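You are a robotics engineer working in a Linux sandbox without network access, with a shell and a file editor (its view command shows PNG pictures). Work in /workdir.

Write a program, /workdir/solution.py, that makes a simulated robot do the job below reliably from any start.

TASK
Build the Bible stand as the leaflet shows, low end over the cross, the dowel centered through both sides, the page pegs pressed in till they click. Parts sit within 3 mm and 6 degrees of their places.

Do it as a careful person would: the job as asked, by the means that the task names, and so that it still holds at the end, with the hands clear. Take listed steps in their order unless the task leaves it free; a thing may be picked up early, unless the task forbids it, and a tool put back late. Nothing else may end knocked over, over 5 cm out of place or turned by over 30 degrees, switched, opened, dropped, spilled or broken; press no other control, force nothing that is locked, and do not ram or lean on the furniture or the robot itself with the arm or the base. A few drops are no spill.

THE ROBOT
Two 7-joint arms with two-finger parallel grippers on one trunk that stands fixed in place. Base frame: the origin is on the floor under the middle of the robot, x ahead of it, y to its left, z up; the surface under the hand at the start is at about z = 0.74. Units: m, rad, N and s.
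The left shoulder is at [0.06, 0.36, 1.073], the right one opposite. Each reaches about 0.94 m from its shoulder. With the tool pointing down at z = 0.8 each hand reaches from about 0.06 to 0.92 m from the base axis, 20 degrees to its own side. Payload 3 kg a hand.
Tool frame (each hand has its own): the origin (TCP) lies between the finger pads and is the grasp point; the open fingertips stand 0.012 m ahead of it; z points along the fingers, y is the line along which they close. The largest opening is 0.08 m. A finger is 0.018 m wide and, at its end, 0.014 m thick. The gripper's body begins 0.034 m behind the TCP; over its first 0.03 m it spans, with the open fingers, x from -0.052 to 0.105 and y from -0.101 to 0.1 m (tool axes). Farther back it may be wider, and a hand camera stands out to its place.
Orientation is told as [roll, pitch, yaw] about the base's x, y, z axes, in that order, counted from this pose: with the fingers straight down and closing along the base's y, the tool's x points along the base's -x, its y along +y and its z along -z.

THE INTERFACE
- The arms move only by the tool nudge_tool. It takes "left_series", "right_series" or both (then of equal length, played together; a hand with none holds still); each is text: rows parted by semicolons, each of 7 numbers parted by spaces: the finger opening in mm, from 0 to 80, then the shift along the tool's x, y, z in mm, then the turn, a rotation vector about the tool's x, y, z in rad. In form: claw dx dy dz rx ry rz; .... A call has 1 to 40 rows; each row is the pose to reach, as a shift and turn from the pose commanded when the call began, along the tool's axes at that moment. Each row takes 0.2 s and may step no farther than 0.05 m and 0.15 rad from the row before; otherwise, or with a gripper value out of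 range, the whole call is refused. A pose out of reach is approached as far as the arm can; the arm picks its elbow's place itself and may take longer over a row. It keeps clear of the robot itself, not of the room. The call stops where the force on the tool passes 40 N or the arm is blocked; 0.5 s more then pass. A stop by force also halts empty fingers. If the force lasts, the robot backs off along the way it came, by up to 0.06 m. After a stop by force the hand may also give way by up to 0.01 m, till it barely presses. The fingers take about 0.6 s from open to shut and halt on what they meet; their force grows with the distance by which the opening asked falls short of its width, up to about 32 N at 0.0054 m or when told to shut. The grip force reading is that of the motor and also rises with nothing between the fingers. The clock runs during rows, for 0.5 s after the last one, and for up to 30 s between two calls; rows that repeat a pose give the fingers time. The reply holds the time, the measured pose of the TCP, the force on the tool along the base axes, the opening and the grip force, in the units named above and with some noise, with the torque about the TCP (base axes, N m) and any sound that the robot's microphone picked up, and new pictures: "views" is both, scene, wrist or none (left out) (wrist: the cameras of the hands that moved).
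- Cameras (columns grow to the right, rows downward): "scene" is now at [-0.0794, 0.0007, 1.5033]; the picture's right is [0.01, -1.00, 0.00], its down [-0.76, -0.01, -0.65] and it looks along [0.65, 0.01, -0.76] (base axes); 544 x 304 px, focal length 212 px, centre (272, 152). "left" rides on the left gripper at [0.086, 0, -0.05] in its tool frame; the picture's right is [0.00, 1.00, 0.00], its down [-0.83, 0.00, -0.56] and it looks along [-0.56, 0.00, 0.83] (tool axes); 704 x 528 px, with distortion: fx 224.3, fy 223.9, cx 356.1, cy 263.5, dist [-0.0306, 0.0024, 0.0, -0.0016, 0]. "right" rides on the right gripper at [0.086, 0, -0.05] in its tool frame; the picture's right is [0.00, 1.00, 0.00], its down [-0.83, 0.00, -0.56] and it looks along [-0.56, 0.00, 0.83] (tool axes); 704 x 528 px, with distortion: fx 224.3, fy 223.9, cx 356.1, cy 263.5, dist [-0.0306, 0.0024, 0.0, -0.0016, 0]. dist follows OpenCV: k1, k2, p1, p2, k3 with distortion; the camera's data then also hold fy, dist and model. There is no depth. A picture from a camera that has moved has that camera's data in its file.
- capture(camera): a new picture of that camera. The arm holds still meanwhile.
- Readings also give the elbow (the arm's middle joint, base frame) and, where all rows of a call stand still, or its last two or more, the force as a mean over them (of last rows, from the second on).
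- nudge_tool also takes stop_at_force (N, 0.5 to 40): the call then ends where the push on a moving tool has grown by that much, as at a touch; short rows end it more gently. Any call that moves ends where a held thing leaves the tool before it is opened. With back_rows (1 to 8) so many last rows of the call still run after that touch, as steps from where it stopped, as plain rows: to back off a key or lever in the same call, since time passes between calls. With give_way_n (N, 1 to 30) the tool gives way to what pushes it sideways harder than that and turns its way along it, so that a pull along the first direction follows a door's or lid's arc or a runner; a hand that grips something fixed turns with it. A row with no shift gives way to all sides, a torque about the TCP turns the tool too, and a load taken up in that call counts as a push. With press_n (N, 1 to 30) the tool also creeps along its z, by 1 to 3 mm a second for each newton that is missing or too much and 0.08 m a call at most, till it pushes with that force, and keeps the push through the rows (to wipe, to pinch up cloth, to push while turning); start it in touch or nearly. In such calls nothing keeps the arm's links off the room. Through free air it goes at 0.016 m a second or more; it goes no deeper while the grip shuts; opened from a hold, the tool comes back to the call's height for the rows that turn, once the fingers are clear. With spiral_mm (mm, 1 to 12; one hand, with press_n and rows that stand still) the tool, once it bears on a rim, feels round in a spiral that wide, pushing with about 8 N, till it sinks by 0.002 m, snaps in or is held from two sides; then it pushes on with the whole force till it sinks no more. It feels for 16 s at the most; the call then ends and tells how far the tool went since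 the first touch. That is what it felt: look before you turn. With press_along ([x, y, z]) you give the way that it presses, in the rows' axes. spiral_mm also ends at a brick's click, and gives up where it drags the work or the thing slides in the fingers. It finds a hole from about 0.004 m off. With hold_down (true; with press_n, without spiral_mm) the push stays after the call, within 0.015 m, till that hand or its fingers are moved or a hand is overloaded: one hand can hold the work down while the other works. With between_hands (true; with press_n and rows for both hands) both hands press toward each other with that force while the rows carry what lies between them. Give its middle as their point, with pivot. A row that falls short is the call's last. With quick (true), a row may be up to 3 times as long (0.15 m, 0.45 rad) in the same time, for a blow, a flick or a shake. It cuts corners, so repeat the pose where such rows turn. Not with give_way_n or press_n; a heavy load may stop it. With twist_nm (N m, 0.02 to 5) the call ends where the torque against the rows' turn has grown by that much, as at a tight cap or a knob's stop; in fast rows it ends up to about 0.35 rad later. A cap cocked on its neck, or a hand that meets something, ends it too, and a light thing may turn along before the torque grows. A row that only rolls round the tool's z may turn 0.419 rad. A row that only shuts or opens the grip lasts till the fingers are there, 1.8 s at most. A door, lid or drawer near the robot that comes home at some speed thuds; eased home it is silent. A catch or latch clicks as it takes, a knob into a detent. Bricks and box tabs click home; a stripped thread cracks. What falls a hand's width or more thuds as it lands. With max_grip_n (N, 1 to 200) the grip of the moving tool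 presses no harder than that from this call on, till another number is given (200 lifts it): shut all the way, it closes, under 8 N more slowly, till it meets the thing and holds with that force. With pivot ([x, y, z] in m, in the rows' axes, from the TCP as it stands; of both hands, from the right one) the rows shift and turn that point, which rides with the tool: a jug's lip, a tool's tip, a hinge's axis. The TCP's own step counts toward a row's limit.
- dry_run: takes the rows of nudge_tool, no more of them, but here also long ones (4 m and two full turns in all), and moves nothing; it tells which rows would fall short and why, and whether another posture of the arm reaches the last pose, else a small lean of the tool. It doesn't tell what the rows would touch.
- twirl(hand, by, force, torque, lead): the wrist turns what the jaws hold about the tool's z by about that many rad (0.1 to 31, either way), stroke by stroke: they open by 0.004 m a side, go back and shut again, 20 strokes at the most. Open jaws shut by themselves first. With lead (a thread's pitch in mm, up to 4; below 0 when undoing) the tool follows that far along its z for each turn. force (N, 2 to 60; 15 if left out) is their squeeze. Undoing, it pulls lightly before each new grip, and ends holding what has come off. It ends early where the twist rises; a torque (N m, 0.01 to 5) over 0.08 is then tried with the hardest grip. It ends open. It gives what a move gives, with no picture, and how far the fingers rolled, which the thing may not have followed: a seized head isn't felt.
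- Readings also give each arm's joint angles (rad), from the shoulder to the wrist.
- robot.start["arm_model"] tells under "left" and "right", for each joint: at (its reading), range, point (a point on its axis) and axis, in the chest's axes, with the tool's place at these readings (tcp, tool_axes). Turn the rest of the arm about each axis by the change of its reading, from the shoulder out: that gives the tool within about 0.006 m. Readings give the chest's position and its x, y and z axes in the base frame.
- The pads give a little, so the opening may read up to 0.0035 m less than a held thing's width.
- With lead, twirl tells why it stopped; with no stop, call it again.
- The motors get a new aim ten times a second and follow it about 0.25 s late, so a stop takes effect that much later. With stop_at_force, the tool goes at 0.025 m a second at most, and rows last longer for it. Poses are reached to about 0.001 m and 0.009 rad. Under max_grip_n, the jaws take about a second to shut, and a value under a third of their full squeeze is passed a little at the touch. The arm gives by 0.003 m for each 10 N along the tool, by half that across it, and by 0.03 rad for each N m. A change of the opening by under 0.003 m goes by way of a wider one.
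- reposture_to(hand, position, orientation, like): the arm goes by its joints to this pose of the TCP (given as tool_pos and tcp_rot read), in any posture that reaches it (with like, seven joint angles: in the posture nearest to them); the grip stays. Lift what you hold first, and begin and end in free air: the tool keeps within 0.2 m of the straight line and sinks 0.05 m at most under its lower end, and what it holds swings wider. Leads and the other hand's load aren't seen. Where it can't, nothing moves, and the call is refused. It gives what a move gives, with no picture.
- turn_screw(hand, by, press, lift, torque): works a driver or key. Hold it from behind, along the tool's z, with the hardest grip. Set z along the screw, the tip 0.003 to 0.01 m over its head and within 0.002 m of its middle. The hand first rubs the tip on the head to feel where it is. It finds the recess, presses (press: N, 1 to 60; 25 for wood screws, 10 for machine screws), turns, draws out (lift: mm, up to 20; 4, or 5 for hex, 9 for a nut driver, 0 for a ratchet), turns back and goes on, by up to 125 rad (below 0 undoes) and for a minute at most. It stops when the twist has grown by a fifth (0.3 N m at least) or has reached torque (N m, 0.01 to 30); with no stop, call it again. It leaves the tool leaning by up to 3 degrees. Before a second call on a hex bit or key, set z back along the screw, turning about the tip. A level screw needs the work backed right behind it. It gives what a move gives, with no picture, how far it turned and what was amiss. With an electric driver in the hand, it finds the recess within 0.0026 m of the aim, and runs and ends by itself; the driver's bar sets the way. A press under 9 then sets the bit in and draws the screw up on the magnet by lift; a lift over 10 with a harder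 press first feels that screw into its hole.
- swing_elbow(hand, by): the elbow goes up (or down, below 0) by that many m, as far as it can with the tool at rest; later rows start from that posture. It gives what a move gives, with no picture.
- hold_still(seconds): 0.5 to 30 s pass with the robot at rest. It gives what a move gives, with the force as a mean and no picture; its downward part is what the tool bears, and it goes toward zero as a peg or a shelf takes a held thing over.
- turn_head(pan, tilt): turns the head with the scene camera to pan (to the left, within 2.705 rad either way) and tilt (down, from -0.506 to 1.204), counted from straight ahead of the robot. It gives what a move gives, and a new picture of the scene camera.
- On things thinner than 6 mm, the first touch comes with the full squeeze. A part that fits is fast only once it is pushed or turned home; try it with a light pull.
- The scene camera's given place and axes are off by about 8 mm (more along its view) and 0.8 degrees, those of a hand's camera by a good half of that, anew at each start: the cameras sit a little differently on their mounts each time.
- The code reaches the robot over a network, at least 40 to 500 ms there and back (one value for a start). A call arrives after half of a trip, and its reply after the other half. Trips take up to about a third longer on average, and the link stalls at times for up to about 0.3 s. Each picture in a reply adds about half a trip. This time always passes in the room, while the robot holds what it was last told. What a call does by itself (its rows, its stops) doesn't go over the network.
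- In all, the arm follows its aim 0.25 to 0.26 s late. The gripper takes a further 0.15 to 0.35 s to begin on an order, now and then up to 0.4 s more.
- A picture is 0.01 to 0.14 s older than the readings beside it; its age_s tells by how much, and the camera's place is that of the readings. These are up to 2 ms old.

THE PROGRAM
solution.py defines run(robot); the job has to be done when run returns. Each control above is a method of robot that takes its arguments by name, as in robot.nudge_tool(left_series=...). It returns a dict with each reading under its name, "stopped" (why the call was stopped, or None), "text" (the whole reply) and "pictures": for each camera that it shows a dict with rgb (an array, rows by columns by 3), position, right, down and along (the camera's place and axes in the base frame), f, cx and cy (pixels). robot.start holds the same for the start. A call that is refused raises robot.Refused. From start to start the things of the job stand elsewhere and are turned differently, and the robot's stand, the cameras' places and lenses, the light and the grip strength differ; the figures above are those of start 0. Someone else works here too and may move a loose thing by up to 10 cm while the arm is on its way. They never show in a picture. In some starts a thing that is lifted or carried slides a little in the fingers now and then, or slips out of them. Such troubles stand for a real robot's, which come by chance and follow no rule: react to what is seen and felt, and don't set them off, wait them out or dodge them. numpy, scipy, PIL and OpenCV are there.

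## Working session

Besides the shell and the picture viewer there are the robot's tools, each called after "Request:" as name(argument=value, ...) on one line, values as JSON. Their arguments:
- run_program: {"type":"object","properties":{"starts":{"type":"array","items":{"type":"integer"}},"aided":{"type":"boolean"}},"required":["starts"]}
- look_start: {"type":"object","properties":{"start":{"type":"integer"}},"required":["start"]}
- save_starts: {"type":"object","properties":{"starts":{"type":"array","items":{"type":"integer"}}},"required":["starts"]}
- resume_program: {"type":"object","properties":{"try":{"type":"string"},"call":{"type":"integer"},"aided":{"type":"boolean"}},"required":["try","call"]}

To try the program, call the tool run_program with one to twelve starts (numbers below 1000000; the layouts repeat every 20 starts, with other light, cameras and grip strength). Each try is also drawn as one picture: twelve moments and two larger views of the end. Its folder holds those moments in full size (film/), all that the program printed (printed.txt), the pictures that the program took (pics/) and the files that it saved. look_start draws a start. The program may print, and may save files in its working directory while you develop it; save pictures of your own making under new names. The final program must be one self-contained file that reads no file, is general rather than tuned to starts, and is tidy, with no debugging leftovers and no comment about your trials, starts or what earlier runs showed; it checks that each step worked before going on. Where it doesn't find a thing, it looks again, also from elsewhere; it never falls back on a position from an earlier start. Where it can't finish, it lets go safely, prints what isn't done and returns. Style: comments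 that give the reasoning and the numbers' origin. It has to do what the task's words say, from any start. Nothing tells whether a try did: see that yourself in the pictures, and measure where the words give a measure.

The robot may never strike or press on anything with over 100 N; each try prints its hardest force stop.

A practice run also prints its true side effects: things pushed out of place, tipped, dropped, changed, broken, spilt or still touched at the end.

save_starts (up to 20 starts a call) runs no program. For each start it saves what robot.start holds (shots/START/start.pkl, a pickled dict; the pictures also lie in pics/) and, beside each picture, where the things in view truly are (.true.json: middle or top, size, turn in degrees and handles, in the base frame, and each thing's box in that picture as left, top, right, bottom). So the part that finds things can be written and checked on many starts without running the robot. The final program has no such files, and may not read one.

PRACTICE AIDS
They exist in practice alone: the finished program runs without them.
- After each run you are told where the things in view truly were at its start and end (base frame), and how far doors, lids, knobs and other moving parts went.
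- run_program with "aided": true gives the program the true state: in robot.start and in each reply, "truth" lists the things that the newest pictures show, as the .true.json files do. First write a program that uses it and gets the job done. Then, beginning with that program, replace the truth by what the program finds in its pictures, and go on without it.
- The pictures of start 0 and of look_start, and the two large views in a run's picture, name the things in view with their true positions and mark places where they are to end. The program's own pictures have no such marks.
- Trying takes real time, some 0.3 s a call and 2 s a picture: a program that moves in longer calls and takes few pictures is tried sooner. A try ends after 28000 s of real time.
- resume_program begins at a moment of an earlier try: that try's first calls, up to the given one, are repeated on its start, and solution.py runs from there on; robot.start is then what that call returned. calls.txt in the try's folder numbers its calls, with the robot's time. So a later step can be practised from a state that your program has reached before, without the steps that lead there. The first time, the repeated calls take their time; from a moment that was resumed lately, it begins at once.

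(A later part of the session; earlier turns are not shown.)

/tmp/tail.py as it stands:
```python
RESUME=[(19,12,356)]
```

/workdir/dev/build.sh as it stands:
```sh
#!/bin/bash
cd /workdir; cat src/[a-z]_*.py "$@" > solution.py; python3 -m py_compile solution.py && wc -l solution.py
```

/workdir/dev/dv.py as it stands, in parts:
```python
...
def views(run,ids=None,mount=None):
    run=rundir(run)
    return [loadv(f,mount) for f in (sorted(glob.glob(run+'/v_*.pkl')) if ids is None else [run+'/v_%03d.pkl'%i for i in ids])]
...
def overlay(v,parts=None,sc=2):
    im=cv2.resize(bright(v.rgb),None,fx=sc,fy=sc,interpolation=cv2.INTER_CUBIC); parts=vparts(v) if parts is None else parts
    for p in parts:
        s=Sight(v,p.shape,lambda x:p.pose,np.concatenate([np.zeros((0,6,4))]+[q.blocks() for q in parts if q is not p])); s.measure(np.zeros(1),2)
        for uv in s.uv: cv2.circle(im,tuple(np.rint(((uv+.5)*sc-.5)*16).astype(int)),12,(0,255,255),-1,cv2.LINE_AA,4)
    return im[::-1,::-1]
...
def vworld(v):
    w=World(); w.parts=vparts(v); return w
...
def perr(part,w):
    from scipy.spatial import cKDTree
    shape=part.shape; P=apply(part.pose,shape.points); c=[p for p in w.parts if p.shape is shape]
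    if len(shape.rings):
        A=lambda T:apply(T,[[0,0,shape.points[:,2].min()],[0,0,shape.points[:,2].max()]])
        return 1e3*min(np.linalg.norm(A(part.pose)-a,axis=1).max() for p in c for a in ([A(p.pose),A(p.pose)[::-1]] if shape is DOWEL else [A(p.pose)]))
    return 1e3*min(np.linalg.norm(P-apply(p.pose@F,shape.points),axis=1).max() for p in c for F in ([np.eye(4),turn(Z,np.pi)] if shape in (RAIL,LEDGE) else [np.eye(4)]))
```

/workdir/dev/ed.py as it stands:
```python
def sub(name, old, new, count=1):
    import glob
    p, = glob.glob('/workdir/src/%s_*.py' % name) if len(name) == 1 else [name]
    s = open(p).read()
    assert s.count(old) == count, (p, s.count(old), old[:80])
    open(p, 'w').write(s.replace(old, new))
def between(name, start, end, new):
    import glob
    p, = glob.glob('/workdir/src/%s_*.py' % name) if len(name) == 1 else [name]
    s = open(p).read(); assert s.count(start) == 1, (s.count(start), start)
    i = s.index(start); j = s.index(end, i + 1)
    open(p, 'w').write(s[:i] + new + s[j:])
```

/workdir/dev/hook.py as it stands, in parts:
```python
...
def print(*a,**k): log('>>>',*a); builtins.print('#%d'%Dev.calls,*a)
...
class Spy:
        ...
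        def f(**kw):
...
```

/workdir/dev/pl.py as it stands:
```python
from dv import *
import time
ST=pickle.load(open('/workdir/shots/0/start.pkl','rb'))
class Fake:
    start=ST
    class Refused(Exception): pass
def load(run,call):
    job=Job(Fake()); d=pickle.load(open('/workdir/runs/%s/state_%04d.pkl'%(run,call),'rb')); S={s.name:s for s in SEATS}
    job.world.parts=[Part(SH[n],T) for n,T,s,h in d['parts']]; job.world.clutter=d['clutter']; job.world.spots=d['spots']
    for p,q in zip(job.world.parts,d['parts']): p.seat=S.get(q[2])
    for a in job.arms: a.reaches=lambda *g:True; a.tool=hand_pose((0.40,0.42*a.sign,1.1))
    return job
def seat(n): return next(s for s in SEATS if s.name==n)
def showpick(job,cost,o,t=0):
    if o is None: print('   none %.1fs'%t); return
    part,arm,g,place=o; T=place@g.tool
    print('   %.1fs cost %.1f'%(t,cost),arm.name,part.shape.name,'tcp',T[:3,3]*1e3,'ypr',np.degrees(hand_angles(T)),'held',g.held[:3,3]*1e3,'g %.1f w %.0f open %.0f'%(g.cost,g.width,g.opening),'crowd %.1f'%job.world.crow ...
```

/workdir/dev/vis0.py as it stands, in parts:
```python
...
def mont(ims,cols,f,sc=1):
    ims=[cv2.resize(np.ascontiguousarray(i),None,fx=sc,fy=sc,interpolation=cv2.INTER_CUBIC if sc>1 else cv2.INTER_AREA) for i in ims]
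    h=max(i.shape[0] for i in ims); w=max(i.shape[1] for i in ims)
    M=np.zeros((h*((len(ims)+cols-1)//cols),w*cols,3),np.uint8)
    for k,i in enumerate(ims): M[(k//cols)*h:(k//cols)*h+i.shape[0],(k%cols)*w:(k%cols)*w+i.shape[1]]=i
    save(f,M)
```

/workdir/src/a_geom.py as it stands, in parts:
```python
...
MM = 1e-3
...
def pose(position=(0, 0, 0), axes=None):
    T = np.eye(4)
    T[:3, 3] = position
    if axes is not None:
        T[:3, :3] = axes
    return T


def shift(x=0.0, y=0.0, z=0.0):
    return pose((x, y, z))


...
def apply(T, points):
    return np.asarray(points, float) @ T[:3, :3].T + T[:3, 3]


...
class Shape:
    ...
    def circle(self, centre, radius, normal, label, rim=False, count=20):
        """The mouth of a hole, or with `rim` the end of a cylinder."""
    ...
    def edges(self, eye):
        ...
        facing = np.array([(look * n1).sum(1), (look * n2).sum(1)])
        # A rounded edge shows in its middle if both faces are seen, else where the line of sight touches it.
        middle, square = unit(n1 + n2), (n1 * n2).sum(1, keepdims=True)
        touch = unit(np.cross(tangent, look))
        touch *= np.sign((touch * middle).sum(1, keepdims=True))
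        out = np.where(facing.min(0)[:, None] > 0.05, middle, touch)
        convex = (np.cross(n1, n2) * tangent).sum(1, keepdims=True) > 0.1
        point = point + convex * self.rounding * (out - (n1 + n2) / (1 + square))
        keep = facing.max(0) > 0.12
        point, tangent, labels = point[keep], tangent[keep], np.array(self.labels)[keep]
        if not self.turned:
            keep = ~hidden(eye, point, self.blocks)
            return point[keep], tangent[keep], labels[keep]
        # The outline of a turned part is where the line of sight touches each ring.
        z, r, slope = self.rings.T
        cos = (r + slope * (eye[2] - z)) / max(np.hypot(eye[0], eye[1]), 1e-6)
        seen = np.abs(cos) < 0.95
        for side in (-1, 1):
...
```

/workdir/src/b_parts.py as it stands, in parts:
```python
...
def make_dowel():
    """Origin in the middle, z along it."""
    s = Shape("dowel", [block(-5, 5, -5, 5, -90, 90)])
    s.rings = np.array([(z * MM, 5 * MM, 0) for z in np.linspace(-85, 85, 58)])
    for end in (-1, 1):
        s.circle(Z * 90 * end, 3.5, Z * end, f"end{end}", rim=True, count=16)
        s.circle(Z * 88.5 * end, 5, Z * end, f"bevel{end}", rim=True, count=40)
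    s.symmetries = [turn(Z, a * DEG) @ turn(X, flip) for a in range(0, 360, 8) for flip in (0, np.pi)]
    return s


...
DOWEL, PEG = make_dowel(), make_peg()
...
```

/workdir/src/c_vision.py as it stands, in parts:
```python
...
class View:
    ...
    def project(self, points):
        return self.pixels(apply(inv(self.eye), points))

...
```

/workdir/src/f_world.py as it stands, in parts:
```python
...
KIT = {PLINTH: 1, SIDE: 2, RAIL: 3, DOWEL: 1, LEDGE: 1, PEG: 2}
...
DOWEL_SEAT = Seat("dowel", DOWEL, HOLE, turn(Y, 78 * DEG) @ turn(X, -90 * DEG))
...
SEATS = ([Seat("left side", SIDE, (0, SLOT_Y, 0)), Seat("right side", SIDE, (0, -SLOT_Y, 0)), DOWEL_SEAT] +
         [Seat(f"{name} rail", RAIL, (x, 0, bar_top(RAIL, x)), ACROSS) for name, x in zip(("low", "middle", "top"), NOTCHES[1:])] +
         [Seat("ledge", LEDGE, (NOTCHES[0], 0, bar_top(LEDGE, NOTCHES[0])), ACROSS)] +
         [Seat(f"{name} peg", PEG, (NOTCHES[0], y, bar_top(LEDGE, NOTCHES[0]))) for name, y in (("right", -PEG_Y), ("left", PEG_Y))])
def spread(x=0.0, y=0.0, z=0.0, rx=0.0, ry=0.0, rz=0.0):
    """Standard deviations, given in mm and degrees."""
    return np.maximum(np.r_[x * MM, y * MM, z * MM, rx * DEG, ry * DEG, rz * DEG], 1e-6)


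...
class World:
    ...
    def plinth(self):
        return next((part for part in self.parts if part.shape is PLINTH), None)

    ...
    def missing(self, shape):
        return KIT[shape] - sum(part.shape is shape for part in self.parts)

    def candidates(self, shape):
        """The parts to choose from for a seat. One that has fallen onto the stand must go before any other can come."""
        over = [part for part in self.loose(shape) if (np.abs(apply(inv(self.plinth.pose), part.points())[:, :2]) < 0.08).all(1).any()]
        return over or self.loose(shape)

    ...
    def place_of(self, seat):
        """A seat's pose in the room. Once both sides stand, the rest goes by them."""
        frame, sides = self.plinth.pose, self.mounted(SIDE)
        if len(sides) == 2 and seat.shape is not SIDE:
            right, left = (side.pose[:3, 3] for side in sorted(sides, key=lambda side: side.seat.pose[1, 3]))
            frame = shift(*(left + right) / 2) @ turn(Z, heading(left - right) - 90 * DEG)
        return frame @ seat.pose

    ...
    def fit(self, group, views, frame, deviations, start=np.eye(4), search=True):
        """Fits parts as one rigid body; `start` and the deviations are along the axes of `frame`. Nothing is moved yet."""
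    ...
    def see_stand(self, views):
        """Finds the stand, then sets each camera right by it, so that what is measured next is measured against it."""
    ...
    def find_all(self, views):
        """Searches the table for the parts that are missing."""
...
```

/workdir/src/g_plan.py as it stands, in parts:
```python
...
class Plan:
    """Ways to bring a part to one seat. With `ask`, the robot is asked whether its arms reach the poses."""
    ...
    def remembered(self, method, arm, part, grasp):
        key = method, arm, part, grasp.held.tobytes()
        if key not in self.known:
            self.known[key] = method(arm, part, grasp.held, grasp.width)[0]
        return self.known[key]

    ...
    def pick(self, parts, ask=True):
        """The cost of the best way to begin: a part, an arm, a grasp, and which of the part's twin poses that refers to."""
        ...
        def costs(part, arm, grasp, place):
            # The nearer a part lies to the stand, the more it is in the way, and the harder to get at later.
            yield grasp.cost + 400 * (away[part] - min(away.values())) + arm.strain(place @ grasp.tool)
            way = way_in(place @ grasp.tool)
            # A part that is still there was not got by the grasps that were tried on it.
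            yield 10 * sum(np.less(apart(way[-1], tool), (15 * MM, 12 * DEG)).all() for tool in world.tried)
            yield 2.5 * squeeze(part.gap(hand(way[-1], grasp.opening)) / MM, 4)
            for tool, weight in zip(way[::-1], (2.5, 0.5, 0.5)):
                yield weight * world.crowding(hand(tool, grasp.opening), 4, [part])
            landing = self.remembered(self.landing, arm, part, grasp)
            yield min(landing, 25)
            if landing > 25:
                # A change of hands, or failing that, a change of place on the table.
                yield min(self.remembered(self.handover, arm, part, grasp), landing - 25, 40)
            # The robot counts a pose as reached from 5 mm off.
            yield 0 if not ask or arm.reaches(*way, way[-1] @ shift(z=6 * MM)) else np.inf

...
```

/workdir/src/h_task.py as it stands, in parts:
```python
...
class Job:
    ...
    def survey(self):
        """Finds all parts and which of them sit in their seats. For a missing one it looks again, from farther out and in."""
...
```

```bash
cd /workdir/dev; cat > e.py <<'E'
from ed import *
sub('g','''                yield min(self.remembered(self.handover, arm, part, grasp), landing - 25, 40)
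''','''                more = min(self.remembered(self.handover, arm, part, grasp), landing - 25)
                yield more if more < np.inf else 40
''')
E
python3 e.py; cat > t43.py <<'E'
from pl import *
import re
for run in sys.argv[1:]:
    run='/workdir/runs/'+run; V,w0=survey(run); t=time.time(); w=World(); w.find_all(V); t=time.time()-t
    errs=[perr(p,w0) for p in w.parts]
    job=Job(Fake()); job.world=w
    for a in job.arms: a.reaches=lambda *g:True
    out=[]
    if not any(map(w.missing,KIT)):
      for s in SEATS:
        plan=Plan(w,job.arms,s); t1=time.time(); c,o=plan.pick(w.candidates(s.shape))
        out.append('%s %.0f/%.0f(%.0fs)'%(o[1].name[0],c,plan.remembered(plan.landing,o[1],o[0],o[2]),time.time()-t1)); o[0].pose,o[0].seat=w.place_of(s),s
    print(run[-7:],'%.0fs'%t,'missing',{s.name:w.missing(s) for s in KIT if w.missing(s)},'maxerr %.1f'%max(errs),*out,flush=True)
E
(python3 t43.py 021_start{20,21,22,23,24,25} 019_start{8,9,10,11} > /tmp/a.txt 2>&1 &  python3 t43.py 021_start{26,27,28,30,34,39} 019_start{12,13,15,16} > /tmp/b.txt 2>&1; wait); cat /tmp/a.txt /tmp/b.txt
```

```text
start20 25s missing {} maxerr 0.6 r 5/2(0s) r 1/1(0s) r 5/3(1s) l 3/1(1s) l 3/1(1s) l 23/1(11s) l 1/1(0s) r 0/0(0s) l 0/0(0s)
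start21 30s missing {} maxerr 0.3 r 5/2(0s) r 2/1(0s) r 3/1(0s) l 2/1(1s) l 2/2(1s) l 19/2(3s) l 1/1(0s) r 0/0(0s) r 1/1(0s)
start22 22s missing {} maxerr 0.4 r 5/1(0s) r 2/1(0s) r 3/1(0s) l 3/2(1s) l 3/2(1s) l 22/1(3s) l 2/2(0s) r 1/0(0s) r 0/0(0s)
start23 20s missing {} maxerr 0.1 r 4/1(0s) r 2/1(0s) r 2/1(0s) l 12/1(2s) l 7/3(1s) l 28/4(4s) l 2/2(0s) r 0/0(0s) r 0/0(0s)
start24 20s missing {} maxerr 0.1 l 6/1(0s) r 2/1(0s) r 3/1(0s) l 2/1(1s) l 2/1(0s) l 19/1(2s) l 1/1(0s) l 4/0(0s) r 2/2(0s)
start25 18s missing {} maxerr 0.1 r 5/1(0s) r 2/1(0s) r 7/1(0s) l 13/2(2s) r 5/1(1s) l 21/3(3s) l 2/2(0s) r 0/0(0s) r 0/0(0s)
_start8 25s missing {} maxerr 0.6 r 5/1(0s) r 2/1(0s) r 2/1(0s) l 11/2(3s) r 30/4(5s) l 9/2(1s) l 2/2(0s) r 0/0(0s) r 0/0(0s)
_start9 23s missing {} maxerr 0.2 r 5/2(0s) r 2/1(0s) r 2/1(0s) l 2/1(1s) l 11/1(3s) l 20/2(3s) l 1/1(0s) l 2/1(0s) l 0/0(0s)
start10 21s missing {} maxerr 1.8 r 5/2(0s) r 1/1(0s) r 2/1(0s) l 12/1(3s) l 12/1(3s) l 22/1(4s) l 2/1(0s) r 12/0(2s) r 13/1(2s)
start11 22s missing {} maxerr 1.0 r 4/1(0s) r 1/1(0s) r 11/1(1s) l 4/3(1s) l 4/2(1s) l 20/2(2s) l 3/3(0s) r 0/0(0s) l 1/1(0s)
start26 27s missing {} maxerr 0.1 r 4/1(0s) r 1/1(0s) r 3/1(0s) l 12/1(10s) l 6/2(1s) r 24/1(9s) l 2/2(0s) r 9/0(1s) l 1/0(0s)
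Traceback (most recent call last):
  File "/workdir/dev/t43.py", line 5, in <module>
    errs=[perr(p,w0) for p in w.parts]
          ~~~~^^^^^^
  File "/workdir/dev/dv.py", line 117, in perr
    return 1e3*min(np.linalg.norm(P-apply(p.pose@F,shape.points),axis=1).max() for p in c for F in ([np.eye(4),turn(Z,np.pi)] if shape in (RAIL,LEDGE) else [np.eye(4)]))
               ~~~^^^^^^^^^^^^^^^^^^^^^^^^^^^^^^^^^^^^^^^^^^^^^^^^^^^^^^^^^^^^^^^^^^^^^^^^^^^^^^^^^^^^^^^^^^^^^^^^^^^^^^^^^^^^^^^^^^^^^^^^^^^^^^^^^^^^^^^^^^^^^^^^^^^^^^^
ValueError: min() iterable argument is empty
```

```bash
cd /workdir; echo "RESUME=[(21,22,166),(21,26,45),(21,39,479),(19,8,47),(19,14,345)]; SKIP_SURVEY=False; STOP_AT='low rail'" > /tmp/tail.py; dev/build.sh dev/hook.py /tmp/tail.py
```

```text
1987 solution.py
```

Request:
resume_program(try="runs/021_start22", call=166, aided=true)

```text
start 22: the program ran to its end; ended at 856 s after 251 calls; force stops 0; side effects: none; picture: runs/022_start22/film.png
truly, at the start (base frame, m): stand plinth middle [0.505, -0.033, 0.751], turned -89.0 degrees; sloped stand side middle [0.551, -0.23, 0.815], turned -117.0 degrees; sloped stand side middle [0.533, -0.264, 0.815], turned -117.0 degrees; notched rail middle [0.523, 0.147, 0.76], turned -1.0 degrees; notched rail middle [0.524, 0.181, 0.76], turned -1.0 degrees; notched rail middle [0.524, 0.215, 0.76], turned -1.0 degrees; book ledge middle [0.525, 0.249, 0.772], turned -1.0 degrees; long dowel middle [0.383, 0.098, 0.757], turned -90.0 degrees; page peg middle [0.355, -0.16, 0.757], turned 89.0 degrees; page peg middle [0.331, 0.036, 0.757], turned 85.0 degrees; rail holder middle [0.524, 0.198, 0.746], turned -1.0 degrees; side holder middle [0.542, -0.247,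 0.748], turned -27.0 degrees; purple highlighter barrel middle [0.523, -0.433, 0.783], turned -84.0 degrees; dowel rest middle [0.383, 0.04, 0.748], turned -90.0 degrees; blue highlighter barrel middle [0.581, -0.433, 0.783], turned -87.0 degrees; orange highlighter barrel middle [0.465, -0.433, 0.783], turned -78.0 degrees
truly, at the end (base frame, m): stand plinth middle [0.505, -0.033, 0.751], turned -88.0 degrees; sloped stand side middle [0.506, -0.097, 0.818], turned -88.0 degrees; sloped stand side middle [0.504, 0.033, 0.818], turned -89.0 degrees; notched rail middle [0.523, 0.147, 0.76], turned -1.0 degrees; notched rail middle [0.524, 0.181, 0.76], turned -1.0 degrees; notched rail middle [0.524, 0.215, 0.76], turned -1.0 degrees; book ledge middle [0.525, 0.249, 0.772], turned -1.0 degrees; long dowel middle [0.541, -0.03, 0.795], turned -89.0 degrees; side holder middle [0.522, -0.282, 0.748], turned -27.0 degrees; dowel rest middle [0.383, 0.04, 0.748], turned -90.0 degrees; bible stand leaflet middle [0.748, -0.039, 0.873], turned -89.0 degrees; purple highlighter barrel middle [0.523, -0.433, 0.783], turned -84.0 degrees; orange highlighter barrel middle [0.465, -0.433, 0.783], turned -78.0 degrees; blue highlighter barrel middle [0.581, -0.433, 0.783], turned -87.0 degrees; green highlighter barrel middle [0.407, -0.433, 0.783], turned -99.0 degrees; rail holder middle [0.524, 0.198, 0.746], turned -1.0 degrees
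truly, parts that move: light switch rocker turns from -7 (shut) to 7 (open) degrees: 7 at the start, 7 to 7 on the way, 7 at the end
#205 At the left side: a side had to be drawn into the open.
#248 hand_over
Traceback (most recent call last):
  File "solution.py", line 1857, in build
    self.mount(seat)
    ~~~~~~~~~~^^^^^^
  File "solution.py", line 1900, in new
    b=before(self,*a,**k) if before else None
      ~~~~~~^^^^^^^^^^^^^
  File "solution.py", line 1971, in _stop
    if seat.name==STOP_AT: raise SystemError('stop')
                           ^^^^^^^^^^^^^^^^^^^^^^^^^
SystemError: stop
#417 BAD 130.0 0.7 208.2 192.0 195.6 208.7 295.6 149.5 143.3 t=856 wall 707 cpu 81 pics 130
```

```bash
cd /workdir; grep -v "truth err" runs/022_start22/log.txt | cut -c1-200 | head -150
```

```text
resumed (21, 22, 166)
== survey  (call 168, t=364) wall 210 cpu 1
      #184 t=388.3 rep left | l[-0.17 -0.67 -0.01  2.62 -0.01  1.19 -0.17] | r[ 0.1  -0.68 -0.24  2.61 -0.16  1.2  -0.04]
      #200 t=413.2 rep right | l[-0.16 -0.67 -0.01  2.62 -0.01  1.19 -0.17] | r[-0.16 -0.66 -0.01  2.62 -0.01  1.19 -0.17]
  review [('plinth', '0.87', True), ('side', '0.72', True)]
  find_all v57-70 17s missing {}
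== left side  (call 200, t=413) wall 286 cpu 26
  pick 0.2s none
  drawing 5.1s cost 57 right [ 550.5  -204.55  776.16] [45. -0.  0.] way [-34.98 -57.6   -0.  ]
  locate #203 side+0 v[71] sup 0.72/0.72 x [ 0.09 -0.27  0.29] [ 0.05 -0.04  0.04] seat [   4.04 -258.31    6.39] [-102.11   -2.09  -37.58]
      #204 t=453.1 nud stopped in row 27 (right hand): touch
    slide #204 right asked [ -0.  -0. -60.] went [  0.2  -0.1 -48.5] stop True F [-0.8  0.3  0.7] w 0.1
>>> At the left side: a side had to be drawn into the open.
== survey  (call 207, t=463) wall 334 cpu 31
  review [('plinth', '0.88', True), ('side', '0.72', True)]
  find_all v72-85 21s missing {}
== left side  (call 237, t=510) wall 413 cpu 62
  pick 0.6s total 51 right side tcp [ 451.82 -205.4   766.37] ypr [-35.99  -2.2    2.81] held at [-65.    -5.23  19.6 ] cost 15.5 open 59 crowd 0.0
  locate #240 side+0 v[86] sup 0.77/0.77 x [-0.14 -0.11  0.08] [ 0.06  0.05 -0.14] seat [ -16.36 -291.6     5.96] [-102.18   -2.13  -37.19]
    slide #241 right asked [  0.15   1.63 -58.83] went [ -0.2   2.8 -59.3] stop False F [-0.1   0.52  0.56] w 58.5
  locate #242 side+0 v[86, 87] sup 0.76/0.76 x [-0.19  0.11  0.37] [ 0.07  0.11 -0.03] seat [ -16.55 -291.48    6.34] [-102.19   -1.99  -37.22]
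    settle #245 calls=3 miss [-0.35 -0.34  0.1 ] [-0.09 -4.06 -3.46]
    slide #246 right asked [  2.05   0.91 -30.05] went [  2.3   1.3 -30. ] stop False F [ 0.28 -0.14 -0.05] w 58.5
    settle #246 calls=0 miss [0.25 0.39 0.05] [-0.05 -2.11 -2.36]
    fingers #247 right 0 w 41.3 F [-0.02 -0.15  0.02]
    slide #248 right asked [ 0.  0. 30.] went [ 0.1 -0.2 30.9] stop False F [-0.11  0.07 -0.4 ] w 41.3
>>> hand_over
    carried #265 right at 0.96
  locate #268 side+0 v[88, 89] sup 0.70/0.70/0.70/0.70/0.66/0.70/0.70 x [-0.68  0.2   0.53] [ 0.54 -0.07 -0.04] seat [-48.46 -82.49 114.08] [-55.75  12.24  27.33]
  locate #270 side+0 v[88, 89, 90] sup 0.66/0.68/0.68/0.68/0.33/0.68/0.68 x [0.13 0.24 0.07] [ 0.4  -0.15 -0.25] seat [-48.47 -82.51 114.63] [-56.14  11.96  27.38]
    settle #272 calls=2 miss [ 0.52 -0.03  0.03] [ 4.58 -3.6  -1.26]
    slide #273 left asked [ 14.67 -19.1  -17.43] went [ 14.2 -19.5 -17.3] stop False F [ 0.41 -0.42  0.02] w 18.1
    settle #275 calls=2 miss [-0.47 -0.3   0.23] [ 4.58 -3.6  -1.26]
    fingers #276 left 0 w 8.7 F [0.26 0.06 0.05]
    fingers #277 right 51 w 51.4 F [-0.08 -0.14  0.  ]
    carried #281 left at 0.91
  locate #284 plinth+1 v[91, 92] sup 0.71/0.71 x [ 0.01  0.05 -0.  ] [ 0.    0.   -0.05] at [504.46 -33.11 762.  ] [0. 0. 1.]
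  locate #284 side+0 v[91, 92] sup 0.64/0.64/0.63/0.35/0.56/0.64 x [-0.55  0.04  0.89] [-0.12  0.87 -0.  ] seat [ 0.41  0.03 43.2 ] [0.11 0.81 0.12]
    settle #288 calls=4 miss [-0.43 -0.17 -0.13] [-0.71 -3.94 -2.36]
      #289 t=607.1 nud stopped in row 14 (left hand): touch
    slide #289 left asked [ -0.    -0.   -19.37] went [  0.8   0.1 -15.3] stop True F [1.5 0.4 0.4] w 8.5
  locate #291 plinth+1 v[93, 94] sup 0.72/0.72 x [ 0.13 -0.17 -0.  ] [ 0.    0.   -0.02] at [504.6  -33.28 762.  ] [0.   0.   0.98]
  locate #291 side+0 v[93, 94] sup 0.62/0.62/0.61/0.33/0.57/0.57 x [-0.09  0.08 -0.03] [ 0.06  0.18 -0.06] seat [-0.04  0.09  0.15] [-0.07  0.01  0.14]
    fingers #292 left 18 w 18.7 F [ 0.14 -0.18  0.08]
  locate #295 plinth+1 v[95, 96] sup 0.69/0.69 x [-0.39  0.11 -0.  ] [0.   0.   0.06] at [504.2  -33.18 762.  ] [0.   0.   1.04]
  locate #295 side+0 v[95, 96] sup 0.67 x [ 0.21 -0.07  0.47] [-0.04 -0.02  0.03] seat [ 0.21 -0.07  0.47] [-0.04 -0.02  0.03]
== dowel  (call 295, t=612) wall 508 cpu 68
      #297 t=618.9 rep left | l[-0.17 -0.67 -0.01  2.62 -0.01  1.19 -0.17] | r[ 0.66 -0.34 -0.24  2.92  0.55  0.28 -1.14]
  pick 0.4s total 3 right dowel tcp [380.59  16.67 764.54] ypr [ 92.14  -5.5  -17.23] held at [ -8.08   0.   -81.2 ] cost 0.0 open 22 crowd 0.0
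  locate #301 dowel+0 v[97] sup 0.72/0.73 x [ 0.22 -0.2  -0.07] [-0.02 -0.    0.18] seat [  6.23 159.74 133.28] [ 0.54  0.44 -5.14]
    slide #302 right asked [  0.3   -1.12 -61.37] went [  0.3  -0.7 -62.1] stop False F [-0.13  0.07  0.01] w 21.5
  locate #303 dowel+0 v[97, 98] sup 0.70/0.70 x [0.2  0.43 0.01] [-0.03 -0.   -0.19] seat [  6.26 159.53 133.71] [ 0.72  0.52 -5.14]
    settle #303 calls=0 miss [ 0.08 -0.07 -0.78] [-4.35 -1.94  3.77]
    slide #304 right asked [  8.7    3.11 -27.74] went [  8.8   2.3 -27.7] stop False F [-0.5   0.01  0.03] w 21.5
    settle #305 calls=1 miss [0.1  0.29 0.34] [-4.35 -1.94  3.77]
    fingers #306 right 0 w 9.0 F [-0.01  0.06  0.27]
    slide #307 right asked [ 0.  0. 30.] went [-0.4 -0.2 29.8] stop False F [0.2  0.07 0.08] w 9.0
    carried #309 right at 0.92
  locate #314 plinth+2 v[99, 100, 101] sup 0.74/0.74 x [ 0.45 -0.07 -0.  ] [-0.    0.   -0.01] at [504.66 -33.25 762.  ] [0.   0.   1.04]
  locate #314 dowel+0 v[99, 100, 101] sup 0.77/0.77/0.69/0.46/0.77/0.77 x [ 0.05  0.17 -0.43] [-0.04  0.34 -0.12] seat [   1.38    0.75 -175.05] [ 0.04  0.34 -0.11]
    settle #316 calls=2 miss [-0.14  0.02  0.54] [ 2.07 -3.77  2.64]
    slide #317 right asked [-0.19  9.97  0.  ] went [0.  9.8 0.4] stop False F [-0.1  -0.01 -0.41] w 9.0
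  locate #322 plinth+2 v[102, 103, 104] sup 0.76/0.76 x [-0.05 -0.13 -0.  ] [-0.    0.   -0.02] at [504.61 -33.38 762.  ] [0.   0.   1.02]
  locate #322 dowel+0 v[102, 103, 104] sup 0.78/0.77/0.77/0.67/0.77/0.75 x [ 0.53  0.17 -0.97] [-0.03  0.37 -0.04] seat [  -0.54    0.06 -152.53] [ 0.02  0.42 -0.08]
    slide #323 right asked [-1.09 59.99  0.  ] went [-0.8 59.9  0.2] stop False F [-0.69 -0.07 -1.04] w 9.0
  locate #328 plinth+2 v[105, 106, 107] sup 0.61/0.61 x [ 0.11  0.2  -0.  ] [0.   0.   0.18] at [504.71 -33.17 762.  ] [0.  0.  1.2]
  locate #328 dowel+0 v[105, 106, 107] sup 0.67/0.67/0.67/0.54/0.67/0.39 x [-0.6  -0.15  0.76] [ 0.04 -0.21  0.16] seat [ -1.01   0.12 -92.36] [ 0.48 -0.19 -0.21]
    slide #329 right asked [-1.09 46.35  0.  ] went [-1.8 46.3 -0.5] stop False F [ 0.58 -0.02 -0.25] w 9.0
  locate #334 plinth+2 v[108, 109, 110] sup 0.68/0.68 x [-0.27 -0.33 -0.  ] [-0.    0.   -0.22] at [504.45 -33.5  762.  ] [0.   0.   0.98]
  locate #334 dowel+0 v[108, 109, 110] sup 0.73/0.73/0.63/0.34/0.73/0.64 x [-0.42 -0.15  0.67] [ 0.02 -0.15 -0.05] seat [ -0.18   0.05 -44.9 ] [ 0.25 -0.43 -0.17]
    fingers #335 right 19 w 18.8 F [-0.13 -0.05 -0.1 ]
  locate #341 plinth+2 v[111, 112, 113] sup 0.72/0.72 x [-0.21  0.11 -0.  ] [-0.    0.    0.05] at [504.24 -33.4  762.  ] [0.   0.   1.03]
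  locate #341 dowel+0 v[111, 112, 113] sup 0.76/0.75 x [-0.08 -0.41  0.26] [-1.75  6.96  0.  ] seat [  2.22   0.02 -44.86] [-1.55  6.52 -0.26]
    settle #343 calls=1 miss [ 0.4  -0.13  0.27] [-1.7  -2.06 -0.62]
    slide #344 right asked [  5.94  -3.16 -29.4 ] went [  5.8  -3.3 -29.4] stop False F [ 0.11 -0.28  0.16] w 21.6
    settle #344 calls=0 miss [-0.14 -0.14  0.  ] [-1.7  -2.06 -0.62]
    fingers #345 right 0 w 8.4 F [0.08 0.07 0.44]
      #346 t=706.7 nud left hand out of reach, approached as far as the arm can: row 7 (row 7: the arm would meet the other arm; short by 0.011 m and 0.07 rad) | l[-0.16 -0.17  1.05  2.72 -0.38  0.21 
  locate #350 plinth+2 v[114, 115, 116] sup 0.69/0.69 x [ 0.33 -0.08 -0.  ] [-0.   -0.   -0.05] at [504.57 -33.47 762.  ] [0.   0.   0.98]
  locate #350 dowel+0 v[114, 115, 116] sup 0.80/0.80/0.73/0.59/0.56/0.63 x [ 0.18  0.02 -0.68] [-0.    0.03  0.05] seat [  1.58   0.38 -44.81] [-1.55  6.43 -0.08]
    settle #351 calls=1 miss [ 0.12 -0.13 -0.49] [-3.42 22.23 -7.8 ]
    slide #352 right asked [-0.17 10.11  0.  ] went [-0.8  9.4  1. ] stop False F [-0.2  -0.27 -0.33] w 8.4
      #353 t=715.9 nud left hand out of reach, approached as far as the arm can: row 7 (row 7: the arm would meet the other arm; short by 0.02 m and 0.105 rad) | l[-0.12 -0.17  0.99  2.75 -0.34  0.17 
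  locate #357 plinth+2 v[117, 118, 119] sup 0.71/0.71 x [ 0.16  1.17 -0.  ] [ 0.   -0.    0.54] at [504.7 -32.3 762. ] [0.   0.   1.52]
  locate #357 dowel+0 v[117, 118, 119] sup 0.79/0.82/0.82/0.48/0.70/0.81 x [-0.39 -0.2   0.68] [ 0.01 -0.15 -0.16] seat [ -1.7   -0.39 -23.87] [-0.08  1.35  0.19]
    slide #358 right asked [-0.13  5.    0.  ] went [-0.4  4.7 -0.3] stop False F [-0.2   0.07 -0.25] w 8.4
      #359 t=722.7 nud left hand out of reach, approached as far as the arm can: row 6 (row 6: the arm would meet the other arm; short by 0.006 m and 0.035 rad) | l[-0.05 -0.17  0.9   2.76 -0.33  0.16
  locate #363 plinth+2 v[120, 121, 122] sup 0.70/0.70 x [0.21 0.16 0.  ] [ 0.   -0.    0.12] at [504.91 -32.13 762.  ] [0.   0.   1.64]
  locate #363 dowel+0 v[120, 121, 122] sup 0.79/0.81/0.75/0.42/0.53/0.79 x [ 0.21  0.16 -0.24] [-0.01  0.15  0.1 ] seat [ -1.68  -0.1  -19.23] [0.05 1.45 0.2 ]
    fingers #364 right 18 w 18.2 F [ 0.1   0.04 -0.31]
      #370 t=743.8 rep left | l[-0.17 -0.67 -0.01  2.62 -0.01  1.19 -0.17] | r[ 0.06 -0.68 -0.21  2.62 -0.14  1.2  -0.05]
  locate #372 plinth+2 v[123, 124] sup 0.69/0.69 x [ 0.09 -0.44 -0.  ] [ 0.   -0.   -0.13] at [505.02 -32.57 762.  ] [0.   0.   1.51]
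  locate #372 dowel+0 v[123, 124] sup 0.83 x [ 1.09  1.45 -4.29] [ 0.57 -0.24 -0.  ] seat [ -0.76   0.77 -23.  ] [0.51 1.18 0.21]
    settle #374 calls=1 miss [ 0.11 -0.18 -0.36] [-0.44 -4.56 -0.79]
    slide #375 right asked [  6.13  -0.29 -28.98] went [  6.8  -0.2 -28.8] stop False F [-0.19  0.06 -0.27] w 22.4
    settle #381 calls=6 miss [0.67 0.19 0.48] [-0.44 -4.56 -0.79]
    fingers #382 right 0 w 8.8 F [ 0.27 -0.16  0.05]
      #383 t=768.1 nud stopped in row 4 (right hand): touch
    slide #383 right asked [-0.54 23.    0.  ] went [-0.5  4.   0.2] stop True F [0.1 0.5 0.5] w 8.8
    fingers #384 right 19 w 18.6 F [0.   0.2  0.17]
  locate #391 plinth+2 v[125, 126] sup 0.71/0.71 x [-0.03 -0.16  0.  ] [ 0.   -0.   -0.02] at [504.99 -32.73 762.  ] [0.  0.  1.5]
  locate #391 dowel+0 v[125, 126] sup 0.70 x [0.87 0.59 1.58] [ 0.24  0.12 -0.  ] seat [ -0.39   0.6  -16.98] [0.52 1.   0.15]
    settle #393 calls=1 miss [-0.53 -0.07  0.64] [ 1.58 -3.7  -1.76]
    slide #394 right asked [  6.77  -0.32 -29.98] went [  6.9   0.  -29.7] stop False F [ 0.1   0.   -0.11] w 21.8
    settle #394 calls=0 miss [0.13 0.32 0.28] [ 1.58 -3.7  -1.76]
    fingers #395 right 0 w 8.4 F [0.75 0.04 0.62]
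      #396 t=802.0 nud stopped in row 4 (right hand): touch
    slide #396 right asked [-0.38 16.97  0.  ] went [ 0.1  4.5 -0.2] stop True F [ 0.2 -0.7  0.2] w 8.4
    fingers #397 right 18 w 18.8 F [0.12 0.08 0.05]
  locate #404 plinth+2 v[127, 128] sup 0.68/0.68 x [-0.15  0.22 -0.  ] [ 0.   -0.    0.08] at [504.84 -32.52 762.  ] [0.   0.   1.57]
  locate #404 dowel+0 v[127, 128] sup 0.67 x [ 0.68  0.46 -0.39] [ 0.14  0.11 -0.  ] seat [  0.26   0.17 -12.86] [ 0.55  1.02 -0.08]
    settle #406 calls=1 miss [-0.31 -0.34  0.35] [-0.44  0.42 -0.94]
    slide #407 right asked [  6.55  -0.04 -29.69] went [  6.6  -0.1 -29.7] stop False F [-0.19  0.01 -0.24] w 21.5
    settle #407 calls=0 miss [ 0.05 -0.06 -0.01] [-0.44 -1.53 -0.52]
    fingers #408 right 0 w 8.3 F [0.21 0.1  0.17]
    slide #409 right asked [-0.32 12.86  0.  ] went [-0.2 13.1  0.4] stop False F [ 0.5  -0.19  0.23] w 8.3
    fingers #410 right 18 w 18.7 F [-0.16 -0.14  0.43]
  locate #417 plinth+2 v[129, 130] sup 0.66/0.66 x [ 0.11 -0.05 -0.  ] [ 0.    0.   -0.12] at [504.95 -32.56 762.  ] [0.   0.   1.46]
  locate #417 dowel+0 v[129, 130] sup 0.69 x [0.45 0.49 0.42] [ 0.21 -0.08 -0.  ] seat [0.17 0.23 0.78] [0.53 0.93 0.04]
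>>> BAD 130.0 0.7 208.2 192.0 195.6 208.7 295.6 149.5 143.3 t=856 wall 707 cpu 81 pics 130
```

View /workdir/runs/022_start22/film.png

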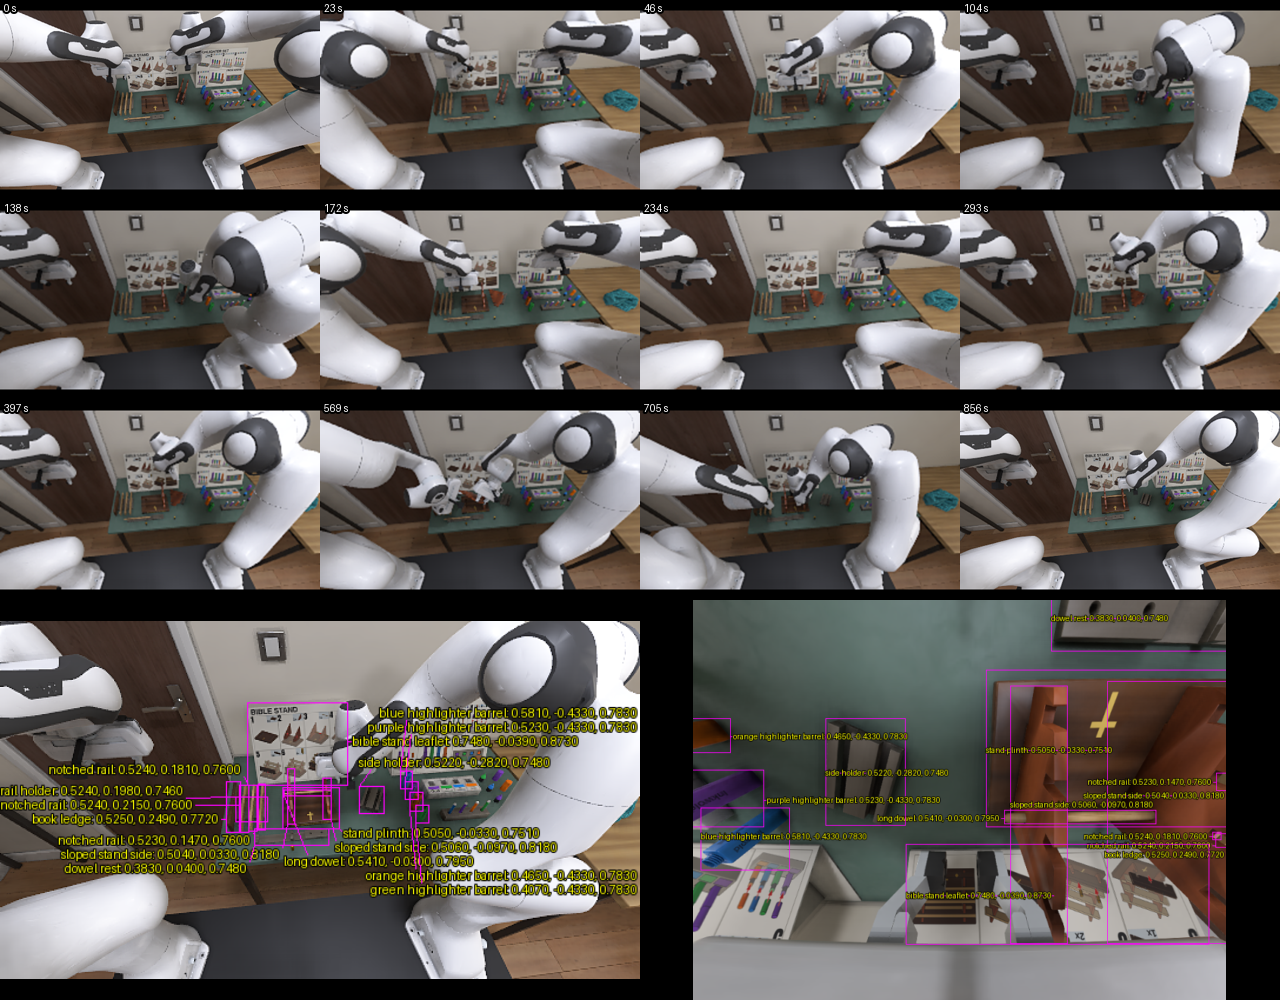

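```bash
cd /workdir/dev; cat > t44.py <<'E'
from dv import *
run='/workdir/runs/022_start22'; ims=[]
for ids in ((123,124),(125,126),(127,128),(129,130)):
    V=views(run,ids); w=vworld(V[1]); w.see_stand(V); d=next(p for p in w.parts if p.shape is DOWEL); place=w.place_of(DOWEL_SEAT)
    T={(t['name'],tuple(t['centre'])):t for v in V for t in v.d['truth']}
    tr=[np.array(k[1]) for k in T if k[0]=='long dowel']; pl=[np.array(k[1]) for k in T if k[0]=='stand plinth']
    print(ids,'truth',apply(inv(place),tr)*1e3,'plinth err',(pl[0]-w.plinth.pose[:3,3])*1e3, tr[0]*1e3)
    at=apply(inv(place),tr[0])[2]
    for vs in ([V[0]],[V[1]],V):
        r=[]
        for s in (-3,0,3):
            d.pose=place@shift(z=at+s*MM); f=w.fit([d],vs,d.pose,spread(0.4,0.4,3,0.15,0.15)); r.append('%.1f(%.2f)'%(s+f.x[2]*1e3,f.error[2]*1e3))
        print('   ',[v.hand for v in vs],r)
    d.pose=place@shift(z=at)
    for v in V:
        uv=v.project(apply(d.pose,[[0,0,.09 if v.hand=='left' else -.09]]))[0]; im=overlay(v,w.parts,sc=6)[::-1,::-1]; x,y=(uv*6).astype(int); ims.append(im[y-150:y+150,x-200:x+200][::-1,::-1])
mont(ims,4,'a.png',1)
E
python3 t44.py
```

```text
(123, 124) truth [[  0.59   0.7  -20.56]] plinth err [ -0.02  -0.43 -11.  ] [541. -52. 795.]
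    ['left'] ['-3.0(3.00)', '2.0(0.33)', '2.3(0.22)']
    ['right'] ['-2.1(0.21)', '-2.1(0.21)', '-2.1(0.21)']
    ['left', 'right'] ['-2.1(0.21)', '-2.1(0.21)', '-0.4(0.27)']
(125, 126) truth [[  0.63   0.52 -16.32]] plinth err [  0.01  -0.27 -11.  ] [541. -48. 795.]
    ['left'] ['0.1(0.23)', '0.1(0.23)', '0.1(0.23)']
    ['right'] ['-1.9(0.21)', '-0.5(0.18)', '-0.5(0.18)']
    ['left', 'right'] ['-1.9(0.15)', '-0.3(0.14)', '-0.3(0.14)']
(127, 128) truth [[  0.7    0.19 -11.64]] plinth err [  0.16  -0.48 -11.  ] [541. -43. 795.]
    ['left'] ['-2.0(0.24)', '-0.8(0.23)', '-0.0(0.23)']
    ['right'] ['-1.1(0.19)', '-1.1(0.19)', '-1.0(0.19)']
    ['left', 'right'] ['-1.0(0.14)', '-0.9(0.14)', '-0.9(0.14)']
(129, 130) truth [[0.73 0.04 1.54]] plinth err [  0.05  -0.44 -11.  ] [541. -30. 795.]
    ['left'] ['-0.5(0.18)', '-0.4(0.18)', '-0.4(0.18)']
    ['right'] ['-1.4(0.20)', '-1.4(0.20)', '-1.3(0.20)']
    ['left', 'right'] ['-0.6(0.13)', '-0.6(0.13)', '-0.5(0.13)']
```

View /workdir/dev/a.png

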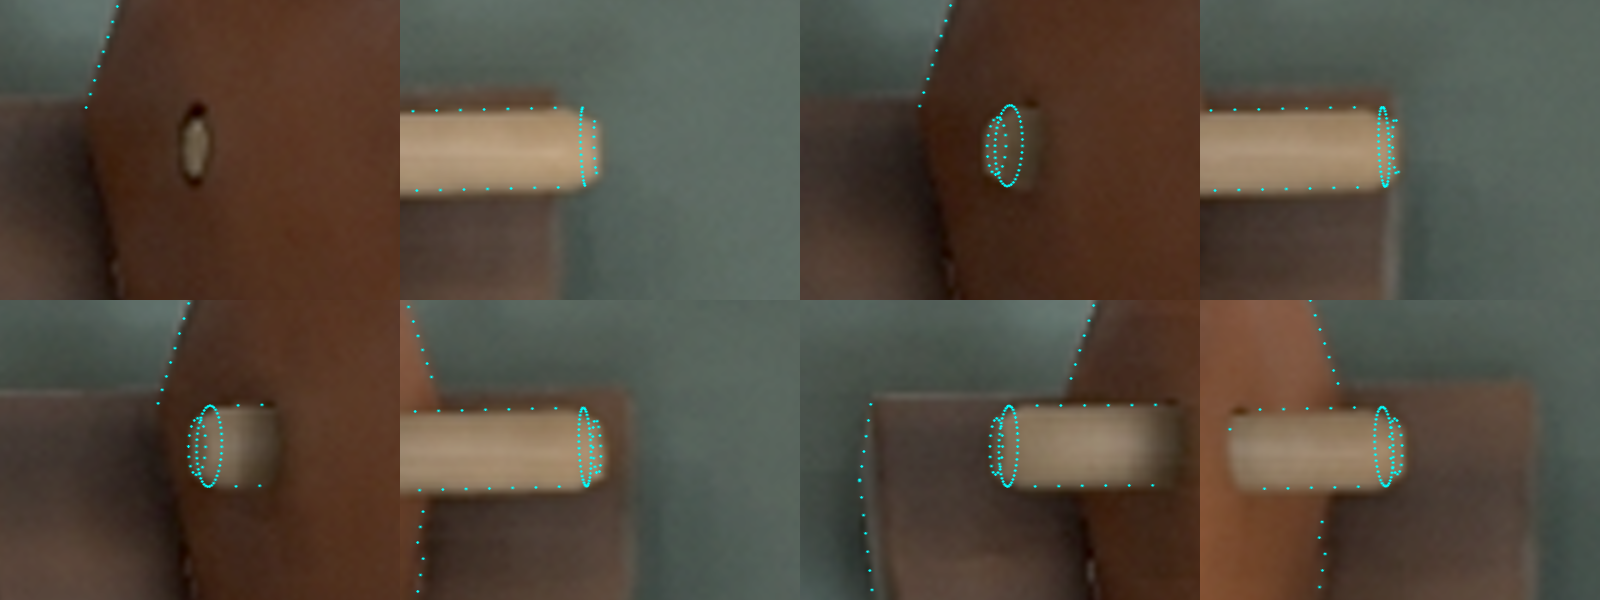

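```bash
cd /workdir/dev; cat > e.py <<'E'
from ed import *
sub('a','''        keep = facing.max(0) > 0.12
''','''        # A turned part is smooth, so its rims show only where they are its outline.
        keep = (facing.max(0) > 0.12) & ~(self.turned & (facing.min(0) > 0.12))
''')
sub('b','''    s.rings = np.array([(z * MM, 5 * MM, 0) for z in np.linspace(-85, 85, 58)])
    for end in (-1, 1):
        s.circle(Z * 90 * end, 3.5, Z * end, f"end{end}", rim=True, count=16)
        s.circle(Z * 88.5 * end, 5, Z * end, f"bevel{end}", rim=True, count=40)
''','''    taper = [(end * z, r, -0.45 * end) for end in (-1, 1) for z, r in ((87.8, 4.7), (88.5, 4.4), (89.2, 4.1))]
    s.rings = np.array([(z, 5, 0) for z in np.linspace(-85, 85, 58)] + taper) * [MM, MM, 1]
    for end in (-1, 1):
        s.circle(Z * 90 * end, 3.7, Z * end, f"end{end}", rim=True, count=32)
''')
E
cp -r ../src /tmp/src_before_taper; python3 e.py; python3 t44.py
```

```text
(123, 124) truth [[  0.59   0.7  -20.56]] plinth err [ -0.02  -0.43 -11.  ] [541. -52. 795.]
    ['left'] ['-3.0(3.00)', '1.5(0.31)', '1.7(0.35)']
    ['right'] ['-0.5(0.21)', '-0.5(0.21)', '-0.5(0.21)']
    ['left', 'right'] ['-0.5(0.21)', '-0.5(0.21)', '-0.5(0.21)']
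(125, 126) truth [[  0.63   0.52 -16.32]] plinth err [  0.01  -0.27 -11.  ] [541. -48. 795.]
    ['left'] ['0.1(0.26)', '0.1(0.26)', '0.2(0.26)']
    ['right'] ['0.8(0.22)', '0.8(0.21)', '0.8(0.22)']
    ['left', 'right'] ['0.5(0.17)', '0.5(0.17)', '0.5(0.17)']
(127, 128) truth [[  0.7    0.19 -11.64]] plinth err [  0.16  -0.48 -11.  ] [541. -43. 795.]
    ['left'] ['-0.5(0.25)', '-0.5(0.25)', '-0.5(0.25)']
    ['right'] ['-0.1(0.22)', '-0.0(0.22)', '-0.0(0.22)']
    ['left', 'right'] ['-0.3(0.16)', '-0.3(0.16)', '-0.3(0.16)']
(129, 130) truth [[0.73 0.04 1.54]] plinth err [  0.05  -0.44 -11.  ] [541. -30. 795.]
    ['left'] ['-1.3(0.25)', '-0.7(0.25)', '-1.3(0.25)']
    ['right'] ['-0.0(0.23)', '0.0(0.23)', '0.0(0.24)']
    ['left', 'right'] ['-0.3(0.17)', '-0.3(0.17)', '-0.3(0.17)']
```

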